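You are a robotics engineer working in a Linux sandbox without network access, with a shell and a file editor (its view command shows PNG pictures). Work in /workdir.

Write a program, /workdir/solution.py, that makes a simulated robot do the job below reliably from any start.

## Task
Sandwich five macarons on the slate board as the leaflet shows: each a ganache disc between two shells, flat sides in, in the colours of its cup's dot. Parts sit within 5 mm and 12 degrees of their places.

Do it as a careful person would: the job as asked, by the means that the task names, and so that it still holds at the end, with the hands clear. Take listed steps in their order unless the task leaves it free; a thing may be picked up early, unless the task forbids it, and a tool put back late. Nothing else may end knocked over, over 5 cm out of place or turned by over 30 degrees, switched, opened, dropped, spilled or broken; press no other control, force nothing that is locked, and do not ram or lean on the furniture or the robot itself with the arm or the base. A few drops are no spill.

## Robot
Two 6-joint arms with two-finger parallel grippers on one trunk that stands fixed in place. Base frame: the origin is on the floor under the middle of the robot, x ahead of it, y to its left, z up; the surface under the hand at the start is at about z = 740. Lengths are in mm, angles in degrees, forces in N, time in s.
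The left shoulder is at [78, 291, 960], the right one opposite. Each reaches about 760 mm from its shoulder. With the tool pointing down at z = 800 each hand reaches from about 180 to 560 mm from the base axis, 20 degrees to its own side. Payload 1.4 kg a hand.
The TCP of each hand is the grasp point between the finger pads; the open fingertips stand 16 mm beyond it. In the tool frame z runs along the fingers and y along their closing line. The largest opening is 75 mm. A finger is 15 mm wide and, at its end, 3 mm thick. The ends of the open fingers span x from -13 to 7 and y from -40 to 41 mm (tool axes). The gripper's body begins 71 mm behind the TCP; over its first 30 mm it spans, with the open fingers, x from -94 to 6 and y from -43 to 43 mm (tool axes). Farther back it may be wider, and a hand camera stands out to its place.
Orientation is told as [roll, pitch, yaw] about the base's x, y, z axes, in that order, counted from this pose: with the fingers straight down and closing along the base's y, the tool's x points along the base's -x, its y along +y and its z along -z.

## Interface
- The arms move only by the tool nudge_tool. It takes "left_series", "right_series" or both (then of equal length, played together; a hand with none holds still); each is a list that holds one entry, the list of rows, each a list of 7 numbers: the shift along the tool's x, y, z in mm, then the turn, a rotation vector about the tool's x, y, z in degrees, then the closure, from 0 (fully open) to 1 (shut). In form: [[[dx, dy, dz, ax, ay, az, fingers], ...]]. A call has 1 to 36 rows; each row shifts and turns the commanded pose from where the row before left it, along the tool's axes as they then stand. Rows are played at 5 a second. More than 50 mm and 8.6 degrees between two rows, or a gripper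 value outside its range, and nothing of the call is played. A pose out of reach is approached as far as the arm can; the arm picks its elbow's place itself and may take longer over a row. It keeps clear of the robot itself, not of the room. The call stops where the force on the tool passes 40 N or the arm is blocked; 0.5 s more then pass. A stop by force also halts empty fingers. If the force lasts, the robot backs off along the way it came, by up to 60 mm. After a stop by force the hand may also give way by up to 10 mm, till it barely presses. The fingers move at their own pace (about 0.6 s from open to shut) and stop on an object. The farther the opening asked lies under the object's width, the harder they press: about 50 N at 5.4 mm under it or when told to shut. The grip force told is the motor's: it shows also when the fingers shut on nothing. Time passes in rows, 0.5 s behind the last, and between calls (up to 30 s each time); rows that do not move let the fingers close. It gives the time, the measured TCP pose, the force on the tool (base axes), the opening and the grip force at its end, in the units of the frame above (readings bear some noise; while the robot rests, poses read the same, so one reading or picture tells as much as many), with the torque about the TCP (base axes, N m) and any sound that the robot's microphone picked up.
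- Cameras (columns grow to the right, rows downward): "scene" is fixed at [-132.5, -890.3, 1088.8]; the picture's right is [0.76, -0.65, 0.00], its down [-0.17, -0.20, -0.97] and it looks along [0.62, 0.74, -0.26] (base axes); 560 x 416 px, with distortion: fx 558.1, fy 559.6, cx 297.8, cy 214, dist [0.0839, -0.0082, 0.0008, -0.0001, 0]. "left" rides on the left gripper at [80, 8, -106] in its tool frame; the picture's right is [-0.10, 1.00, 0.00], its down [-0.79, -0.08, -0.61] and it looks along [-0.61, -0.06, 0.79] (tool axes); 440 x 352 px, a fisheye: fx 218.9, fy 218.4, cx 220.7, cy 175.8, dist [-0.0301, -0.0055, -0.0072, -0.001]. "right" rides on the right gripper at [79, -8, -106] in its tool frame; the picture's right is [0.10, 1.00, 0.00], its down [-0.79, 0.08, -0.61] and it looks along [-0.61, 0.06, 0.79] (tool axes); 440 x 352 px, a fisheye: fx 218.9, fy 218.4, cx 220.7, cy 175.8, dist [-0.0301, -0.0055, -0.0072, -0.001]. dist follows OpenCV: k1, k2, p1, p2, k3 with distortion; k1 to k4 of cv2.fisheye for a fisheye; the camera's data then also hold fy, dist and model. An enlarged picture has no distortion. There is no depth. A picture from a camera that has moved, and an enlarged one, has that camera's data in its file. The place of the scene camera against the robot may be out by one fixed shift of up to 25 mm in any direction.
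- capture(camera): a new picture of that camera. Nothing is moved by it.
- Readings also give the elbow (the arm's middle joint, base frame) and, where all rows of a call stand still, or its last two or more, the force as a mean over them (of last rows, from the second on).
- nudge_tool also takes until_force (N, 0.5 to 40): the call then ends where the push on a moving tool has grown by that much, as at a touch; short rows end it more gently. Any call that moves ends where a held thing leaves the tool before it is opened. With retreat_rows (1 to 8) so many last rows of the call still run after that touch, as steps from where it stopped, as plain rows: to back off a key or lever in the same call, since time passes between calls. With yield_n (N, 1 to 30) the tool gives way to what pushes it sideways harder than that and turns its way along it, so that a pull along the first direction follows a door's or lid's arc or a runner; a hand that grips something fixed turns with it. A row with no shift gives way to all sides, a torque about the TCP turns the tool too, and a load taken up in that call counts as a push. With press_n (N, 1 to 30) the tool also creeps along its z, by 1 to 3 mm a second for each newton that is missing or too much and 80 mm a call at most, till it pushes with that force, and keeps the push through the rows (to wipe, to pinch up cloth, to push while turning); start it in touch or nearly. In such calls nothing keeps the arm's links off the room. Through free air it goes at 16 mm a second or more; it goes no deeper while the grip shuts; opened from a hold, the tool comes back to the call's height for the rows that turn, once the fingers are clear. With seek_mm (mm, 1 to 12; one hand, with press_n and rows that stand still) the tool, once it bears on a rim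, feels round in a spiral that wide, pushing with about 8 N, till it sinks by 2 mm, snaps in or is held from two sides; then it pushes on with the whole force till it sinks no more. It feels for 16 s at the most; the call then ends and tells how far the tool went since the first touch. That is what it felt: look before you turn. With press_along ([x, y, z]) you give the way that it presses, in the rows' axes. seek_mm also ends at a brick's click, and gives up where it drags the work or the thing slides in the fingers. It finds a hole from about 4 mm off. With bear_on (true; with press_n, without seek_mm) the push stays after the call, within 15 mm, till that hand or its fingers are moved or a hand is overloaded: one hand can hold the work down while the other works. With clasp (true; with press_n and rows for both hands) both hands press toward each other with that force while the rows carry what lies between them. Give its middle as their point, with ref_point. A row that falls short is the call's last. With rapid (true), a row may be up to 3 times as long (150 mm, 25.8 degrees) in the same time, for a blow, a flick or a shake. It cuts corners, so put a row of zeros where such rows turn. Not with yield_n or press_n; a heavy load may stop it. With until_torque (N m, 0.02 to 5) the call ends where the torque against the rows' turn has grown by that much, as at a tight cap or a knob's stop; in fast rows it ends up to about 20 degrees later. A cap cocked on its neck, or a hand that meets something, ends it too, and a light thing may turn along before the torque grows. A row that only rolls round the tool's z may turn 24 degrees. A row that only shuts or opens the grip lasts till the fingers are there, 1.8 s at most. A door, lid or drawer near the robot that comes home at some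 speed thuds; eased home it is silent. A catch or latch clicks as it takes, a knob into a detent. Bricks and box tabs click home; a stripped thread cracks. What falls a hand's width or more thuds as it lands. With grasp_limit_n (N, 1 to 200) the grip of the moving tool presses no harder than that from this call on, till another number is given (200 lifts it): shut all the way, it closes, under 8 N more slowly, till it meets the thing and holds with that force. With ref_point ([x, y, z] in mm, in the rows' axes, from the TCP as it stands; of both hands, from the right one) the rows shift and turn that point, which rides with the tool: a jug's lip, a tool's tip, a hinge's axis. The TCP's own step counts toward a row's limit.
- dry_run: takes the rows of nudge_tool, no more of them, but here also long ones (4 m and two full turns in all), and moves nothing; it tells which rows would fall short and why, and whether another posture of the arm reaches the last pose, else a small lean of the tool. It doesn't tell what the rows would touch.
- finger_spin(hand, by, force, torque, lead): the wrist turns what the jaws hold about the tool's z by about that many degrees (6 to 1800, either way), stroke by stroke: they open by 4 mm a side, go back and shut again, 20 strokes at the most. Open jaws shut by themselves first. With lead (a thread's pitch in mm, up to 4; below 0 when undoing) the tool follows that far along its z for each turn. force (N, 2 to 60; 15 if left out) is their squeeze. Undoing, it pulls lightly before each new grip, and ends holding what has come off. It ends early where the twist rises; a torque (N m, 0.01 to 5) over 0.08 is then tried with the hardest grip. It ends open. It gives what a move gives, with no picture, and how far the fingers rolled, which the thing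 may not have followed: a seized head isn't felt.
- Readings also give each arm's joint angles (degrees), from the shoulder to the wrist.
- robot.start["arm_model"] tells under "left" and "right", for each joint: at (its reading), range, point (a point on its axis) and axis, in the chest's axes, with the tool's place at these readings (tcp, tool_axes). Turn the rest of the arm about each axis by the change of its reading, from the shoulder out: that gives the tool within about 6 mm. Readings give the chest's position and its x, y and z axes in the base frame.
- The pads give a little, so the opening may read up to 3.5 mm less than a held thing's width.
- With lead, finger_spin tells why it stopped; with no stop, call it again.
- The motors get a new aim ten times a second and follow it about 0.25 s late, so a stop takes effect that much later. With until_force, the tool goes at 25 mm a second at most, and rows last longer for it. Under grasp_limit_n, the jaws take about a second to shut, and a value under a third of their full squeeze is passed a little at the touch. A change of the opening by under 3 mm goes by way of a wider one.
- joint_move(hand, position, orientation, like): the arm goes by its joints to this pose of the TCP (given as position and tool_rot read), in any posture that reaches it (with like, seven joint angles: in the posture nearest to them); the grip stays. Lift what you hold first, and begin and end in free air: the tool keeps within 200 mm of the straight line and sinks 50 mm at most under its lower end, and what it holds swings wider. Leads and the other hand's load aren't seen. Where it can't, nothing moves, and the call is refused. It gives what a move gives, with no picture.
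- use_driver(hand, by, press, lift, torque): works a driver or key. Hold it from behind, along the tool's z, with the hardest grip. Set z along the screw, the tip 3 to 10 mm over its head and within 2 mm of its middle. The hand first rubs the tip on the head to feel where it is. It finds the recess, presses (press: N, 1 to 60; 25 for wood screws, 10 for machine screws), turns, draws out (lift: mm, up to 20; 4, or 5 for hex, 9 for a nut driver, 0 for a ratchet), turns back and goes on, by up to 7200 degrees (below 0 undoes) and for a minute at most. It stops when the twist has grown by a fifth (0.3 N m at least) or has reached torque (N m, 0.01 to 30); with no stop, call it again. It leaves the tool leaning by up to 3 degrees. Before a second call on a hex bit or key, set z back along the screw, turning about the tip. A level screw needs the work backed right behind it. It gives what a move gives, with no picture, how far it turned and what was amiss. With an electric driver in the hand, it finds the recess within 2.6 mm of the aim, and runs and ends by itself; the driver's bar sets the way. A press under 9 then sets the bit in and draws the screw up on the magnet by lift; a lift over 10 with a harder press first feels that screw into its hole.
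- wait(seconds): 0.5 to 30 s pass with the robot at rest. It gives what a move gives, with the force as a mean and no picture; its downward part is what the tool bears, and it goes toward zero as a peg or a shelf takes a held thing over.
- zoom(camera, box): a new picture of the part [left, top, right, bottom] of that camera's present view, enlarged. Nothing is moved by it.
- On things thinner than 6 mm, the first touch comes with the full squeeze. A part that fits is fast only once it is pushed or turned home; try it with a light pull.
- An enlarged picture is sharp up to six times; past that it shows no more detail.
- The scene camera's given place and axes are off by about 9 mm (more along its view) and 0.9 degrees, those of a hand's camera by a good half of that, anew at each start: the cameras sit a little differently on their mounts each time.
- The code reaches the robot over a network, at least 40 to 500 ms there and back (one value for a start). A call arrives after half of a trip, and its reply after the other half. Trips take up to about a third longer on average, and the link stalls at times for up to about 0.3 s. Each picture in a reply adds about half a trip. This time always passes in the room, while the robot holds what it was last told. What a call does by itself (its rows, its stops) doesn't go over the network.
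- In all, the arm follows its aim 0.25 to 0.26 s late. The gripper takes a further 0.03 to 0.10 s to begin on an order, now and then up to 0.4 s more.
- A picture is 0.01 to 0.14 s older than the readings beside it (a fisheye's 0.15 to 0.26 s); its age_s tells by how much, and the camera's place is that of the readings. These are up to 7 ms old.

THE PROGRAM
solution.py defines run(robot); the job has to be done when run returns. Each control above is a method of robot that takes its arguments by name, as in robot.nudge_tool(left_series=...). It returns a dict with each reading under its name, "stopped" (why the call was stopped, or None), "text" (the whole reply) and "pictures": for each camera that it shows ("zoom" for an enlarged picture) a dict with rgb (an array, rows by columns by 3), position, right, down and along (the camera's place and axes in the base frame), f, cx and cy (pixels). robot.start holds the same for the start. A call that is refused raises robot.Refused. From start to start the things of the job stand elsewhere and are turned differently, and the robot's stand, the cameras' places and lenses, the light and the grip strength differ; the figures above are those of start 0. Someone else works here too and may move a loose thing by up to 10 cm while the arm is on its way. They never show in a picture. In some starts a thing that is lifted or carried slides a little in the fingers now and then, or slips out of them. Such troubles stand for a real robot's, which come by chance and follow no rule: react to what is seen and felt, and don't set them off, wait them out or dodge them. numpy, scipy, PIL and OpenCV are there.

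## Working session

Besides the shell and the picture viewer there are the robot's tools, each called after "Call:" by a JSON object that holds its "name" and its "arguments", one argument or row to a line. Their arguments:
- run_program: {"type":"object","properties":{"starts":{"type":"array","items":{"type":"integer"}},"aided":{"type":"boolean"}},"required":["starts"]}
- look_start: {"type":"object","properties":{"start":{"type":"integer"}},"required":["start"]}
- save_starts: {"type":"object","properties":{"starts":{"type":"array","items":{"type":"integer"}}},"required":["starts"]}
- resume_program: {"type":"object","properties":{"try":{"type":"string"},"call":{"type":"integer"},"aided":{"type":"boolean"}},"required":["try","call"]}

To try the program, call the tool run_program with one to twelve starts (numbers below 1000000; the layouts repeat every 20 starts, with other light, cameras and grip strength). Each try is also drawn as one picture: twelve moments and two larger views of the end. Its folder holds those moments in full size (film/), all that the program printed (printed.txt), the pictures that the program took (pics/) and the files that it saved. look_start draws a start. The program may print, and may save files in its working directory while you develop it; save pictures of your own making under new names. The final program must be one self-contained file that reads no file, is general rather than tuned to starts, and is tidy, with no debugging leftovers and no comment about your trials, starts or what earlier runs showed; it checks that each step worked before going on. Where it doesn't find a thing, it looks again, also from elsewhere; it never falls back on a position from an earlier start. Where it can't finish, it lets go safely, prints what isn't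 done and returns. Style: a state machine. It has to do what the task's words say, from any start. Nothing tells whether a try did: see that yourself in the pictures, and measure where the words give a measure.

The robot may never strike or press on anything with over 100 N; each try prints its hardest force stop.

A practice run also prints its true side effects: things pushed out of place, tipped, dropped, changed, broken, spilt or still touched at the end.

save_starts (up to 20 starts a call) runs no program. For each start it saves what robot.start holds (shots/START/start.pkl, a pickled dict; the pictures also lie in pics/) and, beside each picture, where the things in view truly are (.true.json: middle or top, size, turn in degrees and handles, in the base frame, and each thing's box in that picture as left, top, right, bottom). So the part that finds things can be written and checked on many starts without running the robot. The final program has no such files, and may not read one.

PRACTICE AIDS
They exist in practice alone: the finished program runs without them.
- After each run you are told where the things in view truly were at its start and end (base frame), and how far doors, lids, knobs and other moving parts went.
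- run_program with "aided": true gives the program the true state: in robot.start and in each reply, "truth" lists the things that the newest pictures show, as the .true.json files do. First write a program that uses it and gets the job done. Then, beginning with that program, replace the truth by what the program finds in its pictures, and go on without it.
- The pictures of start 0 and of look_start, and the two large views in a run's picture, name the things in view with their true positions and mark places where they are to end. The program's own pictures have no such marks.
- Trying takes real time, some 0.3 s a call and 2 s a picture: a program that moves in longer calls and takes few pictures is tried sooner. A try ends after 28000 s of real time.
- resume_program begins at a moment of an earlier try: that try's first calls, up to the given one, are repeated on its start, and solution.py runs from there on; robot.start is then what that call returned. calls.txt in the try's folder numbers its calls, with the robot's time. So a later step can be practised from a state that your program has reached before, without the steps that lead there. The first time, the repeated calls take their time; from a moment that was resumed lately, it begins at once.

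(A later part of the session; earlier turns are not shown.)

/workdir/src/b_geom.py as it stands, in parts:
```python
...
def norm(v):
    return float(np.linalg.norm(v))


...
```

Call:
{"name": "run_program", "arguments": {
  "starts": [300,301,302,303,304,305,306,307,308,309,310,311]
}}

```text
start 300: the program ran to its end; ended at 784 s after 461 calls; force stops 0; side effects: none; picture: runs/035_start300/film.png
truly, at the start (base frame, mm): slate board middle [382.0, -238.0, 749.0], turned -107.0 degrees; green shell middle [515.0, 88.0, 749.0], turned 85.0 degrees; chocolate ganache disc middle [464.0, -582.0, 748.0], turned -105.0 degrees; green shell middle [522.0, 156.0, 749.0], turned -95.0 degrees; yellow shell middle [315.0, 108.0, 749.0], turned 85.0 degrees; mango ganache disc middle [401.0, -506.0, 748.0], turned -103.0 degrees; yellow shell middle [322.0, 175.0, 749.0], turned -95.0 degrees; purple shell middle [449.0, 95.0, 749.0], turned 85.0 degrees; vanilla ganache disc middle [399.0, -564.0, 748.0], turned -105.0 degrees; purple shell middle [455.0, 162.0, 749.0], turned -95.0 degrees; brown shell middle [582.0, 82.0, 749.0], turned 85.0 degrees; caramel ganache disc middle [546.0, -535.0, 748.0], turned -105.0 degrees; brown shell middle [589.0, 150.0, 749.0], turned -95.0 degrees; blue shell middle [382.0, 101.0, 749.0], turned 85.0 degrees; raspberry ganache disc middle [481.0, -518.0, 748.0], turned -105.0 degrees; blue shell middle [388.0, 169.0, 749.0], turned -95.0 degrees
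truly, at the end (base frame, mm): slate board middle [382.0, -238.0, 749.0], turned -107.0 degrees; green shell middle [433.0, -115.0, 759.0], turned 90.0 degrees; chocolate ganache disc middle [433.0, -115.0, 768.0], turned -44.0 degrees; green shell middle [434.0, -114.0, 778.0], turned -126.0 degrees; yellow shell middle [414.0, -178.0, 759.0], turned 44.0 degrees; mango ganache disc middle [414.0, -177.0, 768.0], turned -54.0 degrees; yellow shell middle [416.0, -177.0, 778.0], turned -143.0 degrees; purple shell middle [395.0, -241.0, 759.0], turned 26.0 degrees; vanilla ganache disc middle [397.0, -240.0, 768.0], turned -57.0 degrees; purple shell middle [394.0, -242.0, 778.0], turned -162.0 degrees; brown shell middle [375.0, -304.0, 759.0], turned 66.0 degrees; caramel ganache disc middle [376.0, -304.0, 768.0], turned -80.0 degrees; brown shell middle [375.0, -305.0, 778.0], turned -180.0 degrees; blue shell middle [356.0, -368.0, 759.0], turned 20.0 degrees; raspberry ganache disc middle [357.0, -367.0, 768.0], turned -91.0 degrees; blue shell middle [355.0, -368.0, 778.0], turned -163.0 degrees

start 301: the program ran to its end; ended at 711 s after 445 calls; force stops 0; side effects: none; picture: runs/035_start301/film.png
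truly, at the start (base frame, mm): slate board middle [413.0, -183.0, 749.0], turned -91.0 degrees; green shell middle [479.0, 106.0, 749.0], turned 86.0 degrees; chocolate ganache disc middle [409.0, -584.0, 748.0], turned 179.0 degrees; green shell middle [484.0, 174.0, 749.0], turned -94.0 degrees; yellow shell middle [279.0, 121.0, 749.0], turned 86.0 degrees; mango ganache disc middle [361.0, -506.0, 748.0], turned -97.0 degrees; yellow shell middle [284.0, 189.0, 749.0], turned -94.0 degrees; purple shell middle [412.0, 111.0, 749.0], turned 86.0 degrees; vanilla ganache disc middle [353.0, -571.0, 748.0], turned -97.0 degrees; purple shell middle [417.0, 179.0, 749.0], turned -94.0 degrees; brown shell middle [546.0, 102.0, 749.0], turned 86.0 degrees; caramel ganache disc middle [494.0, -523.0, 748.0], turned -97.0 degrees; brown shell middle [551.0, 169.0, 749.0], turned -94.0 degrees; blue shell middle [346.0, 116.0, 749.0], turned 86.0 degrees; raspberry ganache disc middle [428.0, -515.0, 748.0], turned -97.0 degrees; blue shell middle [350.0, 184.0, 749.0], turned -94.0 degrees
truly, at the end (base frame, mm): slate board middle [413.0, -183.0, 749.0], turned -91.0 degrees; green shell middle [427.0, -51.0, 759.0], turned 67.0 degrees; chocolate ganache disc middle [430.0, -50.0, 768.0], turned -108.0 degrees; green shell middle [428.0, -51.0, 778.0], turned -121.0 degrees; yellow shell middle [426.0, -117.0, 759.0], turned 49.0 degrees; mango ganache disc middle [426.0, -117.0, 768.0], turned -36.0 degrees; yellow shell middle [425.0, -117.0, 778.0], turned -133.0 degrees; purple shell middle [426.0, -183.0, 759.0], turned 56.0 degrees; vanilla ganache disc middle [428.0, -184.0, 768.0], turned -65.0 degrees; purple shell middle [425.0, -184.0, 778.0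], turned -177.0 degrees; brown shell middle [425.0, -249.0, 759.0], turned 13.0 degrees; caramel ganache disc middle [426.0, -250.0, 768.0], turned -63.0 degrees; brown shell middle [425.0, -250.0, 778.0], turned -159.0 degrees; blue shell middle [424.0, -315.0, 759.0], turned 29.0 degrees; raspberry ganache disc middle [425.0, -316.0, 768.0], turned -70.0 degrees; blue shell middle [424.0, -317.0, 778.0], turned -156.0 degrees

start 302: the program ran to its end; ended at 696 s after 464 calls; force stops 0; side effects: none; picture: runs/035_start302/film.png
truly, at the start (base frame, mm): slate board middle [472.0, -213.0, 749.0], turned -85.0 degrees; green shell middle [522.0, 90.0, 749.0], turned 81.0 degrees; chocolate ganache disc middle [479.0, -574.0, 748.0], turned -91.0 degrees; green shell middle [533.0, 158.0, 749.0], turned -99.0 degrees; yellow shell middle [324.0, 122.0, 749.0], turned 81.0 degrees; mango ganache disc middle [414.0, -507.0, 748.0], turned -91.0 degrees; yellow shell middle [334.0, 189.0, 749.0], turned -99.0 degrees; purple shell middle [456.0, 101.0, 749.0], turned 81.0 degrees; vanilla ganache disc middle [412.0, -573.0, 748.0], turned -91.0 degrees; purple shell middle [467.0, 168.0, 749.0], turned -99.0 degrees; brown shell middle [588.0, 80.0, 749.0], turned 81.0 degrees; caramel ganache disc middle [548.0, -509.0, 748.0], turned -91.0 degrees; brown shell middle [599.0, 147.0, 749.0], turned -99.0 degrees; blue shell middle [390.0, 111.0, 749.0], turned 81.0 degrees; raspberry ganache disc middle [474.0, -489.0, 748.0], turned 115.0 degrees; blue shell middle [400.0, 178.0, 749.0], turned -99.0 degrees
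truly, at the end (base frame, mm): slate board middle [472.0, -213.0, 749.0], turned -85.0 degrees; green shell middle [474.0, -80.0, 759.0], turned 63.0 degrees; chocolate ganache disc middle [474.0, -79.0, 768.0], turned -1.0 degrees; green shell middle [474.0, -80.0, 778.0], turned -124.0 degrees; yellow shell middle [480.0, -146.0, 759.0], turned 43.0 degrees; mango ganache disc middle [481.0, -146.0, 768.0], turned -40.0 degrees; yellow shell middle [480.0, -146.0, 778.0], turned -124.0 degrees; purple shell middle [485.0, -212.0, 759.0], turned 47.0 degrees; vanilla ganache disc middle [487.0, -212.0, 768.0], turned -43.0 degrees; purple shell middle [484.0, -211.0, 778.0], turned -150.0 degrees; brown shell middle [490.0, -278.0, 759.0], turned 25.0 degrees; caramel ganache disc middle [491.0, -278.0, 768.0], turned -65.0 degrees; brown shell middle [491.0, -278.0, 778.0], turned -161.0 degrees; blue shell middle [497.0, -343.0, 759.0], turned 24.0 degrees; raspberry ganache disc middle [496.0, -343.0, 768.0], turned 164.0 degrees; blue shell middle [496.0, -343.0, 778.0], turned -162.0 degrees

start 303: the program ran to its end; ended at 780 s after 503 calls; force stops 0; side effects: none; picture: runs/035_start303/film.png
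truly, at the start (base frame, mm): slate board middle [432.0, -184.0, 749.0], turned 83.0 degrees; green shell middle [617.0, 113.0, 749.0], turned 99.0 degrees; chocolate ganache disc middle [448.0, -533.0, 748.0], turned -101.0 degrees; green shell middle [606.0, 181.0, 749.0], turned -81.0 degrees; yellow shell middle [418.0, 83.0, 749.0], turned 99.0 degrees; mango ganache disc middle [394.0, -456.0, 748.0], turned -101.0 degrees; yellow shell middle [408.0, 150.0, 749.0], turned -81.0 degrees; purple shell middle [551.0, 103.0, 749.0], turned 99.0 degrees; vanilla ganache disc middle [382.0, -521.0, 748.0], turned -101.0 degrees; purple shell middle [540.0, 170.0, 749.0], turned -81.0 degrees; brown shell middle [683.0, 123.0, 749.0], turned 99.0 degrees; caramel ganache disc middle [526.0, -480.0, 748.0], turned -101.0 degrees; brown shell middle [673.0, 191.0, 749.0], turned -81.0 degrees; blue shell middle [484.0, 93.0, 749.0], turned 99.0 degrees; raspberry ganache disc middle [467.0, -479.0, 748.0], turned 78.0 degrees; blue shell middle [459.0, 170.0, 749.0], turned 96.0 degrees
truly, at the end (base frame, mm): slate board middle [432.0, -184.0, 749.0], turned 83.0 degrees; green shell middle [404.0, -314.0, 759.0], turned 76.0 degrees; chocolate ganache disc middle [406.0, -316.0, 768.0], turned -73.0 degrees; green shell middle [403.0, -314.0, 778.0], turned -124.0 degrees; yellow shell middle [411.0, -249.0, 759.0], turned 60.0 degrees; mango ganache disc middle [412.0, -250.0, 768.0], turned -68.0 degrees; yellow shell middle [413.0, -248.0, 778.0], turned -126.0 degrees; purple shell middle [419.0, -183.0, 759.0], turned 63.0 degrees; vanilla ganache disc middle [421.0, -182.0, 768.0], turned -49.0 degrees; purple shell middle [420.0, -182.0, 778.0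], turned -155.0 degrees; brown shell middle [426.0, -117.0, 759.0], turned 65.0 degrees; caramel ganache disc middle [427.0, -116.0, 768.0], turned -53.0 degrees; brown shell middle [427.0, -117.0, 778.0], turned -120.0 degrees; blue shell middle [434.0, -51.0, 759.0], turned 81.0 degrees; raspberry ganache disc middle [433.0, -51.0, 768.0], turned 135.0 degrees; blue shell middle [434.0, -52.0, 778.0], turned 87.0 degrees

start 304: the program ran to its end; ended at 623 s after 414 calls; force stops 0; side effects: none; picture: runs/035_start304/film.png
truly, at the start (base frame, mm): slate board middle [378.0, -137.0, 749.0], turned -83.0 degrees; green shell middle [494.0, 131.0, 749.0], turned 90.0 degrees; chocolate ganache disc middle [405.0, -545.0, 748.0], turned -82.0 degrees; green shell middle [492.0, 216.0, 749.0], turned 25.0 degrees; yellow shell middle [293.0, 132.0, 749.0], turned 90.0 degrees; mango ganache disc middle [329.0, -489.0, 748.0], turned -82.0 degrees; yellow shell middle [293.0, 200.0, 749.0], turned -90.0 degrees; purple shell middle [427.0, 132.0, 749.0], turned 90.0 degrees; vanilla ganache disc middle [338.0, -554.0, 748.0], turned -82.0 degrees; purple shell middle [427.0, 200.0, 749.0], turned -90.0 degrees; brown shell middle [561.0, 131.0, 749.0], turned 90.0 degrees; caramel ganache disc middle [462.0, -470.0, 748.0], turned -82.0 degrees; brown shell middle [561.0, 199.0, 749.0], turned -90.0 degrees; blue shell middle [360.0, 132.0, 749.0], turned 90.0 degrees; raspberry ganache disc middle [395.0, -480.0, 748.0], turned -82.0 degrees; blue shell middle [360.0, 200.0, 749.0], turned -90.0 degrees
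truly, at the end (base frame, mm): slate board middle [379.0, -137.0, 749.0], turned -83.0 degrees; green shell middle [375.0, -5.0, 759.0], turned 70.0 degrees; chocolate ganache disc middle [374.0, -5.0, 768.0], turned -2.0 degrees; green shell middle [375.0, -4.0, 778.0], turned 37.0 degrees; yellow shell middle [383.0, -70.0, 759.0], turned 65.0 degrees; mango ganache disc middle [384.0, -71.0, 768.0], turned -11.0 degrees; yellow shell middle [384.0, -71.0, 778.0], turned -99.0 degrees; purple shell middle [392.0, -136.0, 759.0], turned 61.0 degrees; vanilla ganache disc middle [393.0, -135.0, 768.0], turned -12.0 degrees; purple shell middle [391.0, -135.0, 778.0], turned -127.0 degrees; brown shell middle [400.0, -201.0, 759.0], turned 26.0 degrees; caramel ganache disc middle [400.0, -202.0, 768.0], turned -40.0 degrees; brown shell middle [400.0, -201.0, 778.0], turned -162.0 degrees; blue shell middle [409.0, -266.0, 759.0], turned 39.0 degrees; raspberry ganache disc middle [408.0, -266.0, 768.0], turned -48.0 degrees; blue shell middle [409.0, -265.0, 778.0], turned -144.0 degrees

start 305: the program ran to its end; ended at 706 s after 435 calls; force stops 0; side effects: none; picture: runs/035_start305/film.png
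truly, at the start (base frame, mm): slate board middle [342.0, -207.0, 749.0], turned -91.0 degrees; green shell middle [483.0, 93.0, 749.0], turned 89.0 degrees; chocolate ganache disc middle [357.0, -599.0, 748.0], turned -84.0 degrees; green shell middle [484.0, 161.0, 749.0], turned -91.0 degrees; yellow shell middle [282.0, 98.0, 749.0], turned 89.0 degrees; mango ganache disc middle [283.0, -541.0, 748.0], turned -84.0 degrees; yellow shell middle [284.0, 166.0, 749.0], turned -91.0 degrees; purple shell middle [416.0, 95.0, 749.0], turned 89.0 degrees; vanilla ganache disc middle [290.0, -606.0, 748.0], turned -84.0 degrees; purple shell middle [417.0, 163.0, 749.0], turned -91.0 degrees; brown shell middle [550.0, 92.0, 749.0], turned 89.0 degrees; caramel ganache disc middle [432.0, -507.0, 748.0], turned -20.0 degrees; brown shell middle [551.0, 160.0, 749.0], turned -91.0 degrees; blue shell middle [349.0, 96.0, 749.0], turned 89.0 degrees; raspberry ganache disc middle [350.0, -533.0, 748.0], turned -84.0 degrees; blue shell middle [350.0, 164.0, 749.0], turned -91.0 degrees
truly, at the end (base frame, mm): slate board middle [342.0, -207.0, 749.0], turned -91.0 degrees; green shell middle [357.0, -75.0, 759.0], turned 32.0 degrees; chocolate ganache disc middle [355.0, -75.0, 768.0], turned 0.0 degrees; green shell middle [358.0, -74.0, 778.0], turned -91.0 degrees; yellow shell middle [356.0, -141.0, 759.0], turned 55.0 degrees; mango ganache disc middle [357.0, -142.0, 768.0], turned 8.0 degrees; yellow shell middle [358.0, -140.0, 778.0], turned -128.0 degrees; purple shell middle [355.0, -208.0, 759.0], turned 91.0 degrees; purple shell middle [354.0, -207.0, 778.0], turned -126.0 degrees; brown shell middle [355.0, -273.0, 759.0], turned 13.0 degrees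; caramel ganache disc middle [355.0, -273.0, 768.0], turned 15.0 degrees; brown shell middle [354.0, -274.0, 778.0], turned -176.0 degrees; blue shell middle [353.0, -340.0, 759.0], turned 27.0 degrees; raspberry ganache disc middle [351.0, -339.0, 768.0], turned -52.0 degrees; blue shell middle [354.0, -341.0, 778.0], turned -159.0 degrees; folded t-shirt middle [98.0, 535.0, 771.0], turned -89.0 degrees

start 306: the program ran to its end; ended at 678 s after 411 calls; force stops 0; side effects: none; picture: runs/035_start306/film.png
truly, at the start (base frame, mm): slate board middle [322.0, -170.0, 749.0], turned 106.0 degrees; green shell middle [547.0, 88.0, 749.0], turned 94.0 degrees; chocolate ganache disc middle [421.0, -598.0, 748.0], turned -91.0 degrees; green shell middle [543.0, 156.0, 749.0], turned -86.0 degrees; yellow shell middle [347.0, 75.0, 749.0], turned 94.0 degrees; mango ganache disc middle [356.0, -530.0, 748.0], turned -91.0 degrees; yellow shell middle [342.0, 143.0, 749.0], turned -86.0 degrees; purple shell middle [481.0, 84.0, 749.0], turned 94.0 degrees; vanilla ganache disc middle [354.0, -596.0, 748.0], turned -91.0 degrees; purple shell middle [476.0, 152.0, 749.0], turned -86.0 degrees; brown shell middle [614.0, 93.0, 749.0], turned 94.0 degrees; caramel ganache disc middle [486.0, -523.0, 748.0], turned 11.0 degrees; brown shell middle [610.0, 161.0, 749.0], turned -86.0 degrees; blue shell middle [414.0, 79.0, 749.0], turned 94.0 degrees; raspberry ganache disc middle [429.0, -523.0, 748.0], turned 90.0 degrees; blue shell middle [409.0, 147.0, 749.0], turned -86.0 degrees
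truly, at the end (base frame, mm): slate board middle [322.0, -170.0, 749.0], turned 106.0 degrees; green shell middle [346.0, -300.0, 759.0], turned 22.0 degrees; chocolate ganache disc middle [349.0, -301.0, 768.0], turned -52.0 degrees; green shell middle [346.0, -300.0, 778.0], turned -151.0 degrees; yellow shell middle [328.0, -236.0, 759.0], turned 69.0 degrees; mango ganache disc middle [327.0, -237.0, 768.0], turned -38.0 degrees; yellow shell middle [328.0, -237.0, 778.0], turned -130.0 degrees; purple shell middle [310.0, -173.0, 759.0], turned 87.0 degrees; vanilla ganache disc middle [310.0, -172.0, 768.0], turned 0.0 degrees; purple shell middle [312.0, -174.0, 778.0], turned -142.0 degrees; brown shell middle [292.0, -110.0, 759.0], turned 37.0 degrees; caramel ganache disc middle [292.0, -110.0, 769.0], turned 111.0 degrees; brown shell middle [291.0, -109.0, 778.0], turned -150.0 degrees; blue shell middle [273.0, -46.0, 759.0], turned 51.0 degrees; raspberry ganache disc middle [273.0, -46.0, 768.0], turned -170.0 degrees; blue shell middle [273.0, -47.0, 778.0], turned -138.0 degrees

start 307: the program ran to its end; ended at 606 s after 433 calls; force stops 0; side effects: none; picture: runs/035_start307/film.png
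truly, at the start (base frame, mm): slate board middle [418.0, -240.0, 749.0], turned -82.0 degrees; green shell middle [519.0, 93.0, 749.0], turned 92.0 degrees; chocolate ganache disc middle [469.0, -567.0, 748.0], turned -78.0 degrees; green shell middle [516.0, 160.0, 749.0], turned -88.0 degrees; yellow shell middle [318.0, 84.0, 749.0], turned 92.0 degrees; mango ganache disc middle [390.0, -516.0, 748.0], turned -78.0 degrees; yellow shell middle [315.0, 152.0, 749.0], turned -88.0 degrees; purple shell middle [452.0, 90.0, 749.0], turned 92.0 degrees; vanilla ganache disc middle [403.0, -580.0, 748.0], turned -78.0 degrees; purple shell middle [449.0, 158.0, 749.0], turned -88.0 degrees; brown shell middle [586.0, 95.0, 749.0], turned 92.0 degrees; caramel ganache disc middle [521.0, -488.0, 748.0], turned -78.0 degrees; brown shell middle [583.0, 163.0, 749.0], turned -88.0 degrees; blue shell middle [385.0, 87.0, 749.0], turned 92.0 degrees; raspberry ganache disc middle [455.0, -502.0, 748.0], turned -78.0 degrees; blue shell middle [382.0, 155.0, 749.0], turned -88.0 degrees
truly, at the end (base frame, mm): slate board middle [418.0, -240.0, 749.0], turned -82.0 degrees; green shell middle [413.0, -107.0, 759.0], turned 97.0 degrees; chocolate ganache disc middle [414.0, -107.0, 768.0], turned -18.0 degrees; green shell middle [413.0, -108.0, 778.0], turned -120.0 degrees; yellow shell middle [422.0, -172.0, 759.0], turned 56.0 degrees; mango ganache disc middle [423.0, -172.0, 768.0], turned -27.0 degrees; yellow shell middle [423.0, -172.0, 778.0], turned -128.0 degrees; purple shell middle [431.0, -238.0, 759.0], turned 53.0 degrees; vanilla ganache disc middle [434.0, -237.0, 768.0], turned -31.0 degrees; purple shell middle [432.0, -239.0, 778.0], turned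 -153.0 degrees; brown shell middle [441.0, -303.0, 759.0], turned -3.0 degrees; caramel ganache disc middle [440.0, -303.0, 768.0], turned -57.0 degrees; brown shell middle [442.0, -303.0, 778.0], turned -176.0 degrees; blue shell middle [449.0, -369.0, 759.0], turned 34.0 degrees; raspberry ganache disc middle [448.0, -369.0, 768.0], turned -62.0 degrees; blue shell middle [450.0, -369.0, 778.0], turned -151.0 degrees

start 308: the program ran to its end; ended at 528 s after 373 calls; force stops 0; side effects: none; picture: runs/035_start308/film.png
truly, at the start (base frame, mm): slate board middle [312.0, -147.0, 749.0], turned -71.0 degrees; green shell middle [467.0, 145.0, 749.0], turned 83.0 degrees; chocolate ganache disc middle [297.0, -542.0, 748.0], turned -90.0 degrees; green shell middle [476.0, 212.0, 749.0], turned -97.0 degrees; yellow shell middle [268.0, 170.0, 749.0], turned 83.0 degrees; mango ganache disc middle [228.0, -490.0, 748.0], turned -94.0 degrees; yellow shell middle [276.0, 237.0, 749.0], turned -97.0 degrees; purple shell middle [401.0, 153.0, 749.0], turned 83.0 degrees; vanilla ganache disc middle [230.0, -542.0, 748.0], turned -90.0 degrees; purple shell middle [409.0, 221.0, 749.0], turned -97.0 degrees; brown shell middle [534.0, 136.0, 749.0], turned 83.0 degrees; caramel ganache disc middle [364.0, -476.0, 748.0], turned -90.0 degrees; brown shell middle [542.0, 204.0, 749.0], turned -97.0 degrees; blue shell middle [334.0, 161.0, 749.0], turned 83.0 degrees; raspberry ganache disc middle [297.0, -476.0, 748.0], turned -90.0 degrees; blue shell middle [343.0, 229.0, 749.0], turned -97.0 degrees
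truly, at the end (base frame, mm): slate board middle [312.0, -147.0, 749.0], turned -71.0 degrees; green shell middle [282.0, -18.0, 759.0], turned 19.0 degrees; chocolate ganache disc middle [282.0, -17.0, 768.0], turned 6.0 degrees; green shell middle [283.0, -19.0, 778.0], turned -140.0 degrees; yellow shell middle [303.0, -80.0, 759.0], turned 57.0 degrees; mango ganache disc middle [304.0, -81.0, 768.0], turned 54.0 degrees; yellow shell middle [303.0, -80.0, 778.0], turned -106.0 degrees; purple shell middle [324.0, -143.0, 759.0], turned 48.0 degrees; vanilla ganache disc middle [327.0, -142.0, 768.0], turned 24.0 degrees; purple shell middle [325.0, -143.0, 778.0], turned -142.0 degrees; brown shell middle [345.0, -206.0, 759.0], turned 26.0 degrees; caramel ganache disc middle [346.0, -204.0, 768.0], turned -41.0 degrees; brown shell middle [345.0, -205.0, 778.0], turned -161.0 degrees; blue shell middle [367.0, -268.0, 759.0], turned 29.0 degrees; raspberry ganache disc middle [366.0, -267.0, 768.0], turned -49.0 degrees; blue shell middle [367.0, -269.0, 778.0], turned -163.0 degrees

start 309: the program ran to its end; ended at 812 s after 524 calls; force stops 0; side effects: none; picture: runs/035_start309/film.png
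truly, at the start (base frame, mm): slate board middle [433.0, -241.0, 749.0], turned -106.0 degrees; green shell middle [583.0, 113.0, 749.0], turned 86.0 degrees; chocolate ganache disc middle [544.0, -563.0, 748.0], turned -88.0 degrees; green shell middle [588.0, 181.0, 749.0], turned -94.0 degrees; yellow shell middle [383.0, 128.0, 749.0], turned 86.0 degrees; mango ganache disc middle [475.0, -499.0, 748.0], turned -88.0 degrees; yellow shell middle [388.0, 196.0, 749.0], turned -94.0 degrees; purple shell middle [516.0, 118.0, 749.0], turned 86.0 degrees; vanilla ganache disc middle [477.0, -565.0, 748.0], turned -88.0 degrees; purple shell middle [521.0, 186.0, 749.0], turned -94.0 degrees; brown shell middle [650.0, 108.0, 749.0], turned 86.0 degrees; caramel ganache disc middle [608.0, -495.0, 748.0], turned -88.0 degrees; brown shell middle [655.0, 176.0, 749.0], turned -94.0 degrees; blue shell middle [449.0, 123.0, 749.0], turned 86.0 degrees; raspberry ganache disc middle [542.0, -497.0, 748.0], turned -88.0 degrees; blue shell middle [454.0, 191.0, 749.0], turned -94.0 degrees
truly, at the end (base frame, mm): slate board middle [433.0, -241.0, 749.0], turned -106.0 degrees; green shell middle [481.0, -117.0, 759.0], turned 18.0 degrees; chocolate ganache disc middle [480.0, -117.0, 768.0], turned -36.0 degrees; green shell middle [484.0, -116.0, 778.0], turned -140.0 degrees; yellow shell middle [463.0, -180.0, 759.0], turned 51.0 degrees; mango ganache disc middle [466.0, -181.0, 768.0], turned -46.0 degrees; yellow shell middle [464.0, -180.0, 778.0], turned -110.0 degrees; purple shell middle [446.0, -244.0, 759.0], turned 35.0 degrees; vanilla ganache disc middle [449.0, -244.0, 768.0], turned -48.0 degrees; purple shell middle [447.0, -244.0, 778.0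], turned -124.0 degrees; brown shell middle [428.0, -308.0, 759.0], turned 44.0 degrees; caramel ganache disc middle [427.0, -308.0, 768.0], turned -70.0 degrees; brown shell middle [430.0, -307.0, 778.0], turned -135.0 degrees; blue shell middle [411.0, -371.0, 759.0], turned 29.0 degrees; blue shell middle [409.0, -372.0, 778.0], turned -142.0 degrees; folded t-shirt middle [198.0, 535.0, 771.0], turned -89.0 degrees

start 310: the program ran to its end; ended at 692 s after 451 calls; force stops 0; side effects: none; picture: runs/035_start310/film.png
truly, at the start (base frame, mm): slate board middle [415.0, -121.0, 749.0], turned -94.0 degrees; green shell middle [524.0, 194.0, 749.0], turned 81.0 degrees; chocolate ganache disc middle [401.0, -490.0, 748.0], turned -83.0 degrees; green shell middle [535.0, 261.0, 749.0], turned -99.0 degrees; yellow shell middle [326.0, 226.0, 749.0], turned 81.0 degrees; mango ganache disc middle [326.0, -432.0, 748.0], turned -83.0 degrees; yellow shell middle [336.0, 293.0, 749.0], turned -99.0 degrees; purple shell middle [458.0, 205.0, 749.0], turned 81.0 degrees; vanilla ganache disc middle [334.0, -498.0, 748.0], turned -83.0 degrees; purple shell middle [469.0, 272.0, 749.0], turned -99.0 degrees; brown shell middle [590.0, 184.0, 749.0], turned 81.0 degrees; caramel ganache disc middle [459.0, -416.0, 748.0], turned -83.0 degrees; brown shell middle [601.0, 251.0, 749.0], turned -99.0 degrees; blue shell middle [392.0, 215.0, 749.0], turned 81.0 degrees; raspberry ganache disc middle [393.0, -424.0, 748.0], turned -83.0 degrees; blue shell middle [402.0, 282.0, 749.0], turned -99.0 degrees
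truly, at the end (base frame, mm): slate board middle [415.0, -121.0, 749.0], turned -94.0 degrees; green shell middle [438.0, 10.0, 759.0], turned 26.0 degrees; chocolate ganache disc middle [439.0, 11.0, 768.0], turned -13.0 degrees; green shell middle [438.0, 9.0, 778.0], turned -132.0 degrees; yellow shell middle [433.0, -56.0, 759.0], turned 53.0 degrees; mango ganache disc middle [434.0, -54.0, 768.0], turned -22.0 degrees; yellow shell middle [435.0, -56.0, 778.0], turned -142.0 degrees; purple shell middle [428.0, -122.0, 759.0], turned 45.0 degrees; vanilla ganache disc middle [428.0, -121.0, 768.0], turned -20.0 degrees; purple shell middle [428.0, -122.0, 778.0], turned -145.0 degrees; brown shell middle [424.0, -187.0, 759.0], turned 79.0 degrees; caramel ganache disc middle [425.0, -187.0, 768.0], turned -49.0 degrees; brown shell middle [424.0, -187.0, 778.0], turned -173.0 degrees; blue shell middle [419.0, -254.0, 759.0], turned 24.0 degrees; raspberry ganache disc middle [418.0, -253.0, 768.0], turned -55.0 degrees; blue shell middle [418.0, -255.0, 778.0], turned -169.0 degrees

start 311: the program ran to its end; ended at 639 s after 475 calls; force stops 0; side effects: none; picture: runs/035_start311/film.png
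truly, at the start (base frame, mm): slate board middle [387.0, -198.0, 749.0], turned -78.0 degrees; green shell middle [478.0, 139.0, 749.0], turned 81.0 degrees; chocolate ganache disc middle [468.0, -533.0, 748.0], turned -84.0 degrees; green shell middle [488.0, 207.0, 749.0], turned -99.0 degrees; yellow shell middle [279.0, 171.0, 749.0], turned 81.0 degrees; mango ganache disc middle [377.0, -467.0, 748.0], turned -111.0 degrees; yellow shell middle [275.0, 248.0, 749.0], turned 57.0 degrees; purple shell middle [412.0, 150.0, 749.0], turned 81.0 degrees; vanilla ganache disc middle [403.0, -558.0, 748.0], turned -27.0 degrees; purple shell middle [422.0, 217.0, 749.0], turned -99.0 degrees; brown shell middle [544.0, 129.0, 749.0], turned 81.0 degrees; caramel ganache disc middle [527.0, -460.0, 748.0], turned -84.0 degrees; brown shell middle [555.0, 196.0, 749.0], turned -99.0 degrees; blue shell middle [345.0, 160.0, 749.0], turned 81.0 degrees; raspberry ganache disc middle [461.0, -467.0, 748.0], turned -84.0 degrees; blue shell middle [356.0, 228.0, 749.0], turned -99.0 degrees
truly, at the end (base frame, mm): slate board middle [387.0, -198.0, 749.0], turned -78.0 degrees; green shell middle [372.0, -66.0, 759.0], turned 52.0 degrees; chocolate ganache disc middle [372.0, -67.0, 768.0], turned -20.0 degrees; green shell middle [374.0, -68.0, 778.0], turned -136.0 degrees; yellow shell middle [386.0, -131.0, 759.0], turned 43.0 degrees; mango ganache disc middle [386.0, -131.0, 768.0], turned -58.0 degrees; yellow shell middle [385.0, -131.0, 778.0], turned 61.0 degrees; purple shell middle [400.0, -196.0, 759.0], turned 45.0 degrees; vanilla ganache disc middle [403.0, -195.0, 768.0], turned 40.0 degrees; purple shell middle [402.0, -196.0, 778.0], turned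 -152.0 degrees; brown shell middle [413.0, -260.0, 759.0], turned -8.0 degrees; caramel ganache disc middle [414.0, -261.0, 768.0], turned -59.0 degrees; brown shell middle [416.0, -260.0, 778.0], turned -160.0 degrees; blue shell middle [427.0, -325.0, 759.0], turned 20.0 degrees; raspberry ganache disc middle [426.0, -326.0, 768.0], turned -65.0 degrees; blue shell middle [428.0, -324.0, 778.0], turned -171.0 degrees
```

```bash
cd /workdir && ls runs/035_start305 runs/035_start305/film; ls runs/035_start305/pics | tail -5; cat runs/035_start305/printed.txt; tail -5 runs/035_start305/calls.txt; grep -l "truly" -r runs/035_start305 | head; ls *.py | tr '\n' ' '
```

```text
runs/035_start305:
calls.txt
film
film.png
pics
printed.txt
solution.py

runs/035_start305/film:
00_0s.png
01_30s.png
02_58s.png
03_112s.png
04_143s.png
05_183s.png
06_227s.png
07_283s.png
08_353s.png
09_467s.png
10_581s.png
11_706s.png
475_zoom.png
477_zoom.json
477_zoom.png
479_zoom.json
479_zoom.png
431 700.5 s nudge_tool
432 700.8 s zoom
433 702.9 s nudge_tool
434 703.1 s zoom
435 705.6 s nudge_tool
runs/035_start305/solution.py
build.py cal1.py cal2.py cal3.py cal4.py cal5.py cal6.py ds2.py dsl.py ev.py exp1.py exp_base.py harness.py kin.py lib.py mont.py pf.py pics.py pn.py pr.py replay.py score.py show.py solution.py story.py t1.py t10.py t11.py t12.py t13.py t14.py t15.py t16.py t17.py t18.py t19.py t2.py t20.py t21.py t22.py t23.py t24.py t25.py t26.py t27.py t28.py t29.py t3.py t30.py t31.py t32.py t33.py t34.py t35.py t36.py t37.py t38.py t39.py t4.py t40.py t41.py t42.py t43.py t44.py t45.py t46.py t47.py t48.py t49.py t5.py t50.py t51.py t52.py t53.py t54.py t55.py t56.py t57.py t58.py t59.py t6.py t60.py t61.py t62.py t63.py t64.py t65.py t66.py t67.py t68.py t69.py t7.py t70.py t71.py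 t72.py t73.py t74.py t75.py t76.py t8.py t80.py t81.py t82.py t83.py t84.py t85.py t86.py t9.py tab.py vis.py x_dry.py x_fault.py x_flip.py x_hunt.py x_lag.py x_lean.py x_slip.py 
```

View /workdir/runs/035_start309/film.png

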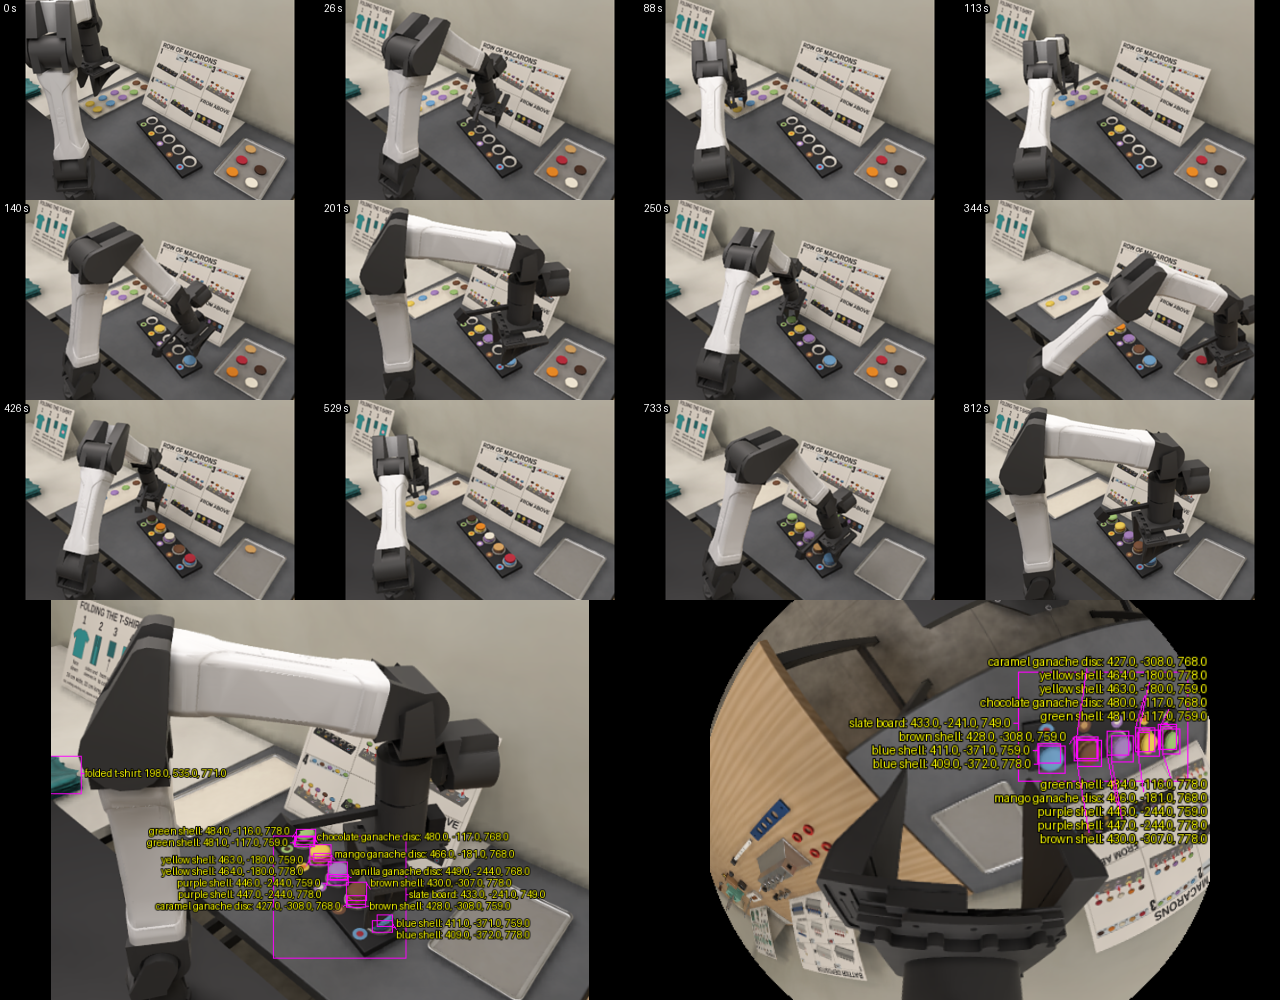

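```bash
cd /workdir && cat > meas.py <<'E'
import numpy as np,sys
# start: board x y yaw | 15 (x y) pairs, '- -' when hidden
for line in open(sys.argv[1]):
    if not line.strip(): continue
    t=line.replace('|',' ').split(); s=t[0]; bx,by,a=map(float,t[1:4]); v=t[4:]
    P=np.array([[np.nan if x=='-' else float(x) for x in v[2*i:2*i+2]] for i in range(15)])
    best=None
    for da in np.arange(-0.5,0.51,0.1):
        r=np.radians(a+da); ex=np.array([np.cos(r),np.sin(r)]); ey=np.array([-np.sin(r),np.cos(r)])
        G=np.array([[bx,by]+ex*66*(i//3-2)+ey*13.5 for i in range(15)])
        e=np.linalg.norm(P-G,axis=1); c=np.sum(e[::3]**2)
        if best is None or c<best[0]: best=c,e
    e=best[1]; print(s,'max %.1f'%np.nanmax(e),' l %.1f g %.1f u %.1f'%tuple(np.nanmax(e[k::3]) for k in range(3)), 'hidden',int(np.isnan(e).sum()))
E
cat > m035.txt <<'E'
300 382 -238 -107 | 433 -115 433 -115 434 -114 414 -178 414 -177 416 -177 395 -241 397 -240 394 -242 375 -304 376 -304 375 -305 356 -368 357 -367 355 -368
301 413 -183 -91 | 427 -51 430 -50 428 -51 426 -117 426 -117 425 -117 426 -183 428 -184 425 -184 425 -249 426 -250 425 -250 424 -315 425 -316 424 -317
302 472 -213 -85 | 474 -80 474 -79 474 -80 480 -146 481 -146 480 -146 485 -212 487 -212 484 -211 490 -278 491 -278 491 -278 497 -343 496 -343 496 -343
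303 432 -184 83 | 404 -314 406 -316 403 -314 411 -249 412 -250 413 -248 419 -183 421 -182 420 -182 426 -117 427 -116 427 -117 434 -51 433 -51 434 -52
304 379 -137 -83 | 375 -5 374 -5 375 -4 383 -70 384 -71 384 -71 392 -136 393 -135 391 -135 400 -201 400 -202 400 -201 409 -266 408 -266 409 -265
305 342 -207 -91 | 357 -75 355 -75 358 -74 356 -141 357 -142 358 -140 355 -208 - - 354 -207 355 -273 355 -273 354 -274 353 -340 351 -339 354 -341
306 322 -170 106 | 346 -300 349 -301 346 -300 328 -236 327 -237 328 -237 310 -173 310 -172 312 -174 292 -110 292 -110 291 -109 273 -46 273 -46 273 -47
307 418 -240 -82 | 413 -107 414 -107 413 -108 422 -172 423 -172 423 -172 431 -238 434 -237 432 -239 441 -303 440 -303 442 -303 449 -369 448 -369 450 -369
308 312 -147 -71 | 282 -18 282 -17 283 -19 303 -80 304 -81 303 -80 324 -143 327 -142 325 -143 345 -206 346 -204 345 -205 367 -268 366 -267 367 -269
309 433 -241 -106 | 481 -117 480 -117 484 -116 463 -180 466 -181 464 -180 446 -244 449 -244 447 -244 428 -308 427 -308 430 -307 411 -371 - - 409 -372
310 415 -121 -94 | 438 10 439 11 438 9 433 -56 434 -54 435 -56 428 -122 428 -121 428 -122 424 -187 425 -187 424 -187 419 -254 418 -253 418 -255
311 387 -198 -78 | 372 -66 372 -67 374 -68 386 -131 386 -131 385 -131 400 -196 403 -195 402 -196 413 -260 414 -261 416 -260 427 -325 426 -326 428 -324
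E
python3 meas.py m035.txt; for r in runs/035_*; do echo $r $(wc -c < $r/printed.txt) $(grep -c capture $r/calls.txt); done
```

```text
300 max 2.8  l 1.3 g 2.8 u 2.6 hidden 0
301 max 2.4  l 1.2 g 2.4 u 2.2 hidden 0
302 max 1.7  l 1.2 g 1.6 u 1.7 hidden 0
303 max 3.3  l 1.0 g 3.3 u 1.9 hidden 0
304 max 1.6  l 0.9 g 1.6 u 1.4 hidden 0
305 max 2.7  l 1.1 g 2.7 u 2.0 hidden 1
306 max 3.6  l 1.4 g 3.6 u 3.0 hidden 0
307 max 2.9  l 0.8 g 2.9 u 1.6 hidden 0
308 max 2.3  l 1.2 g 2.3 u 1.5 hidden 0
309 max 3.1  l 1.2 g 3.1 u 3.1 hidden 1
310 max 2.3  l 0.8 g 2.3 u 1.8 hidden 0
311 max 2.8  l 1.0 g 2.8 u 2.2 hidden 0
runs/035_start300 0 16
runs/035_start301 0 16
runs/035_start302 0 16
runs/035_start303 0 16
runs/035_start304 0 17
runs/035_start305 0 16
runs/035_start306 0 16
runs/035_start307 0 16
runs/035_start308 0 15
runs/035_start309 0 16
runs/035_start310 0 15
runs/035_start311 0 15
```

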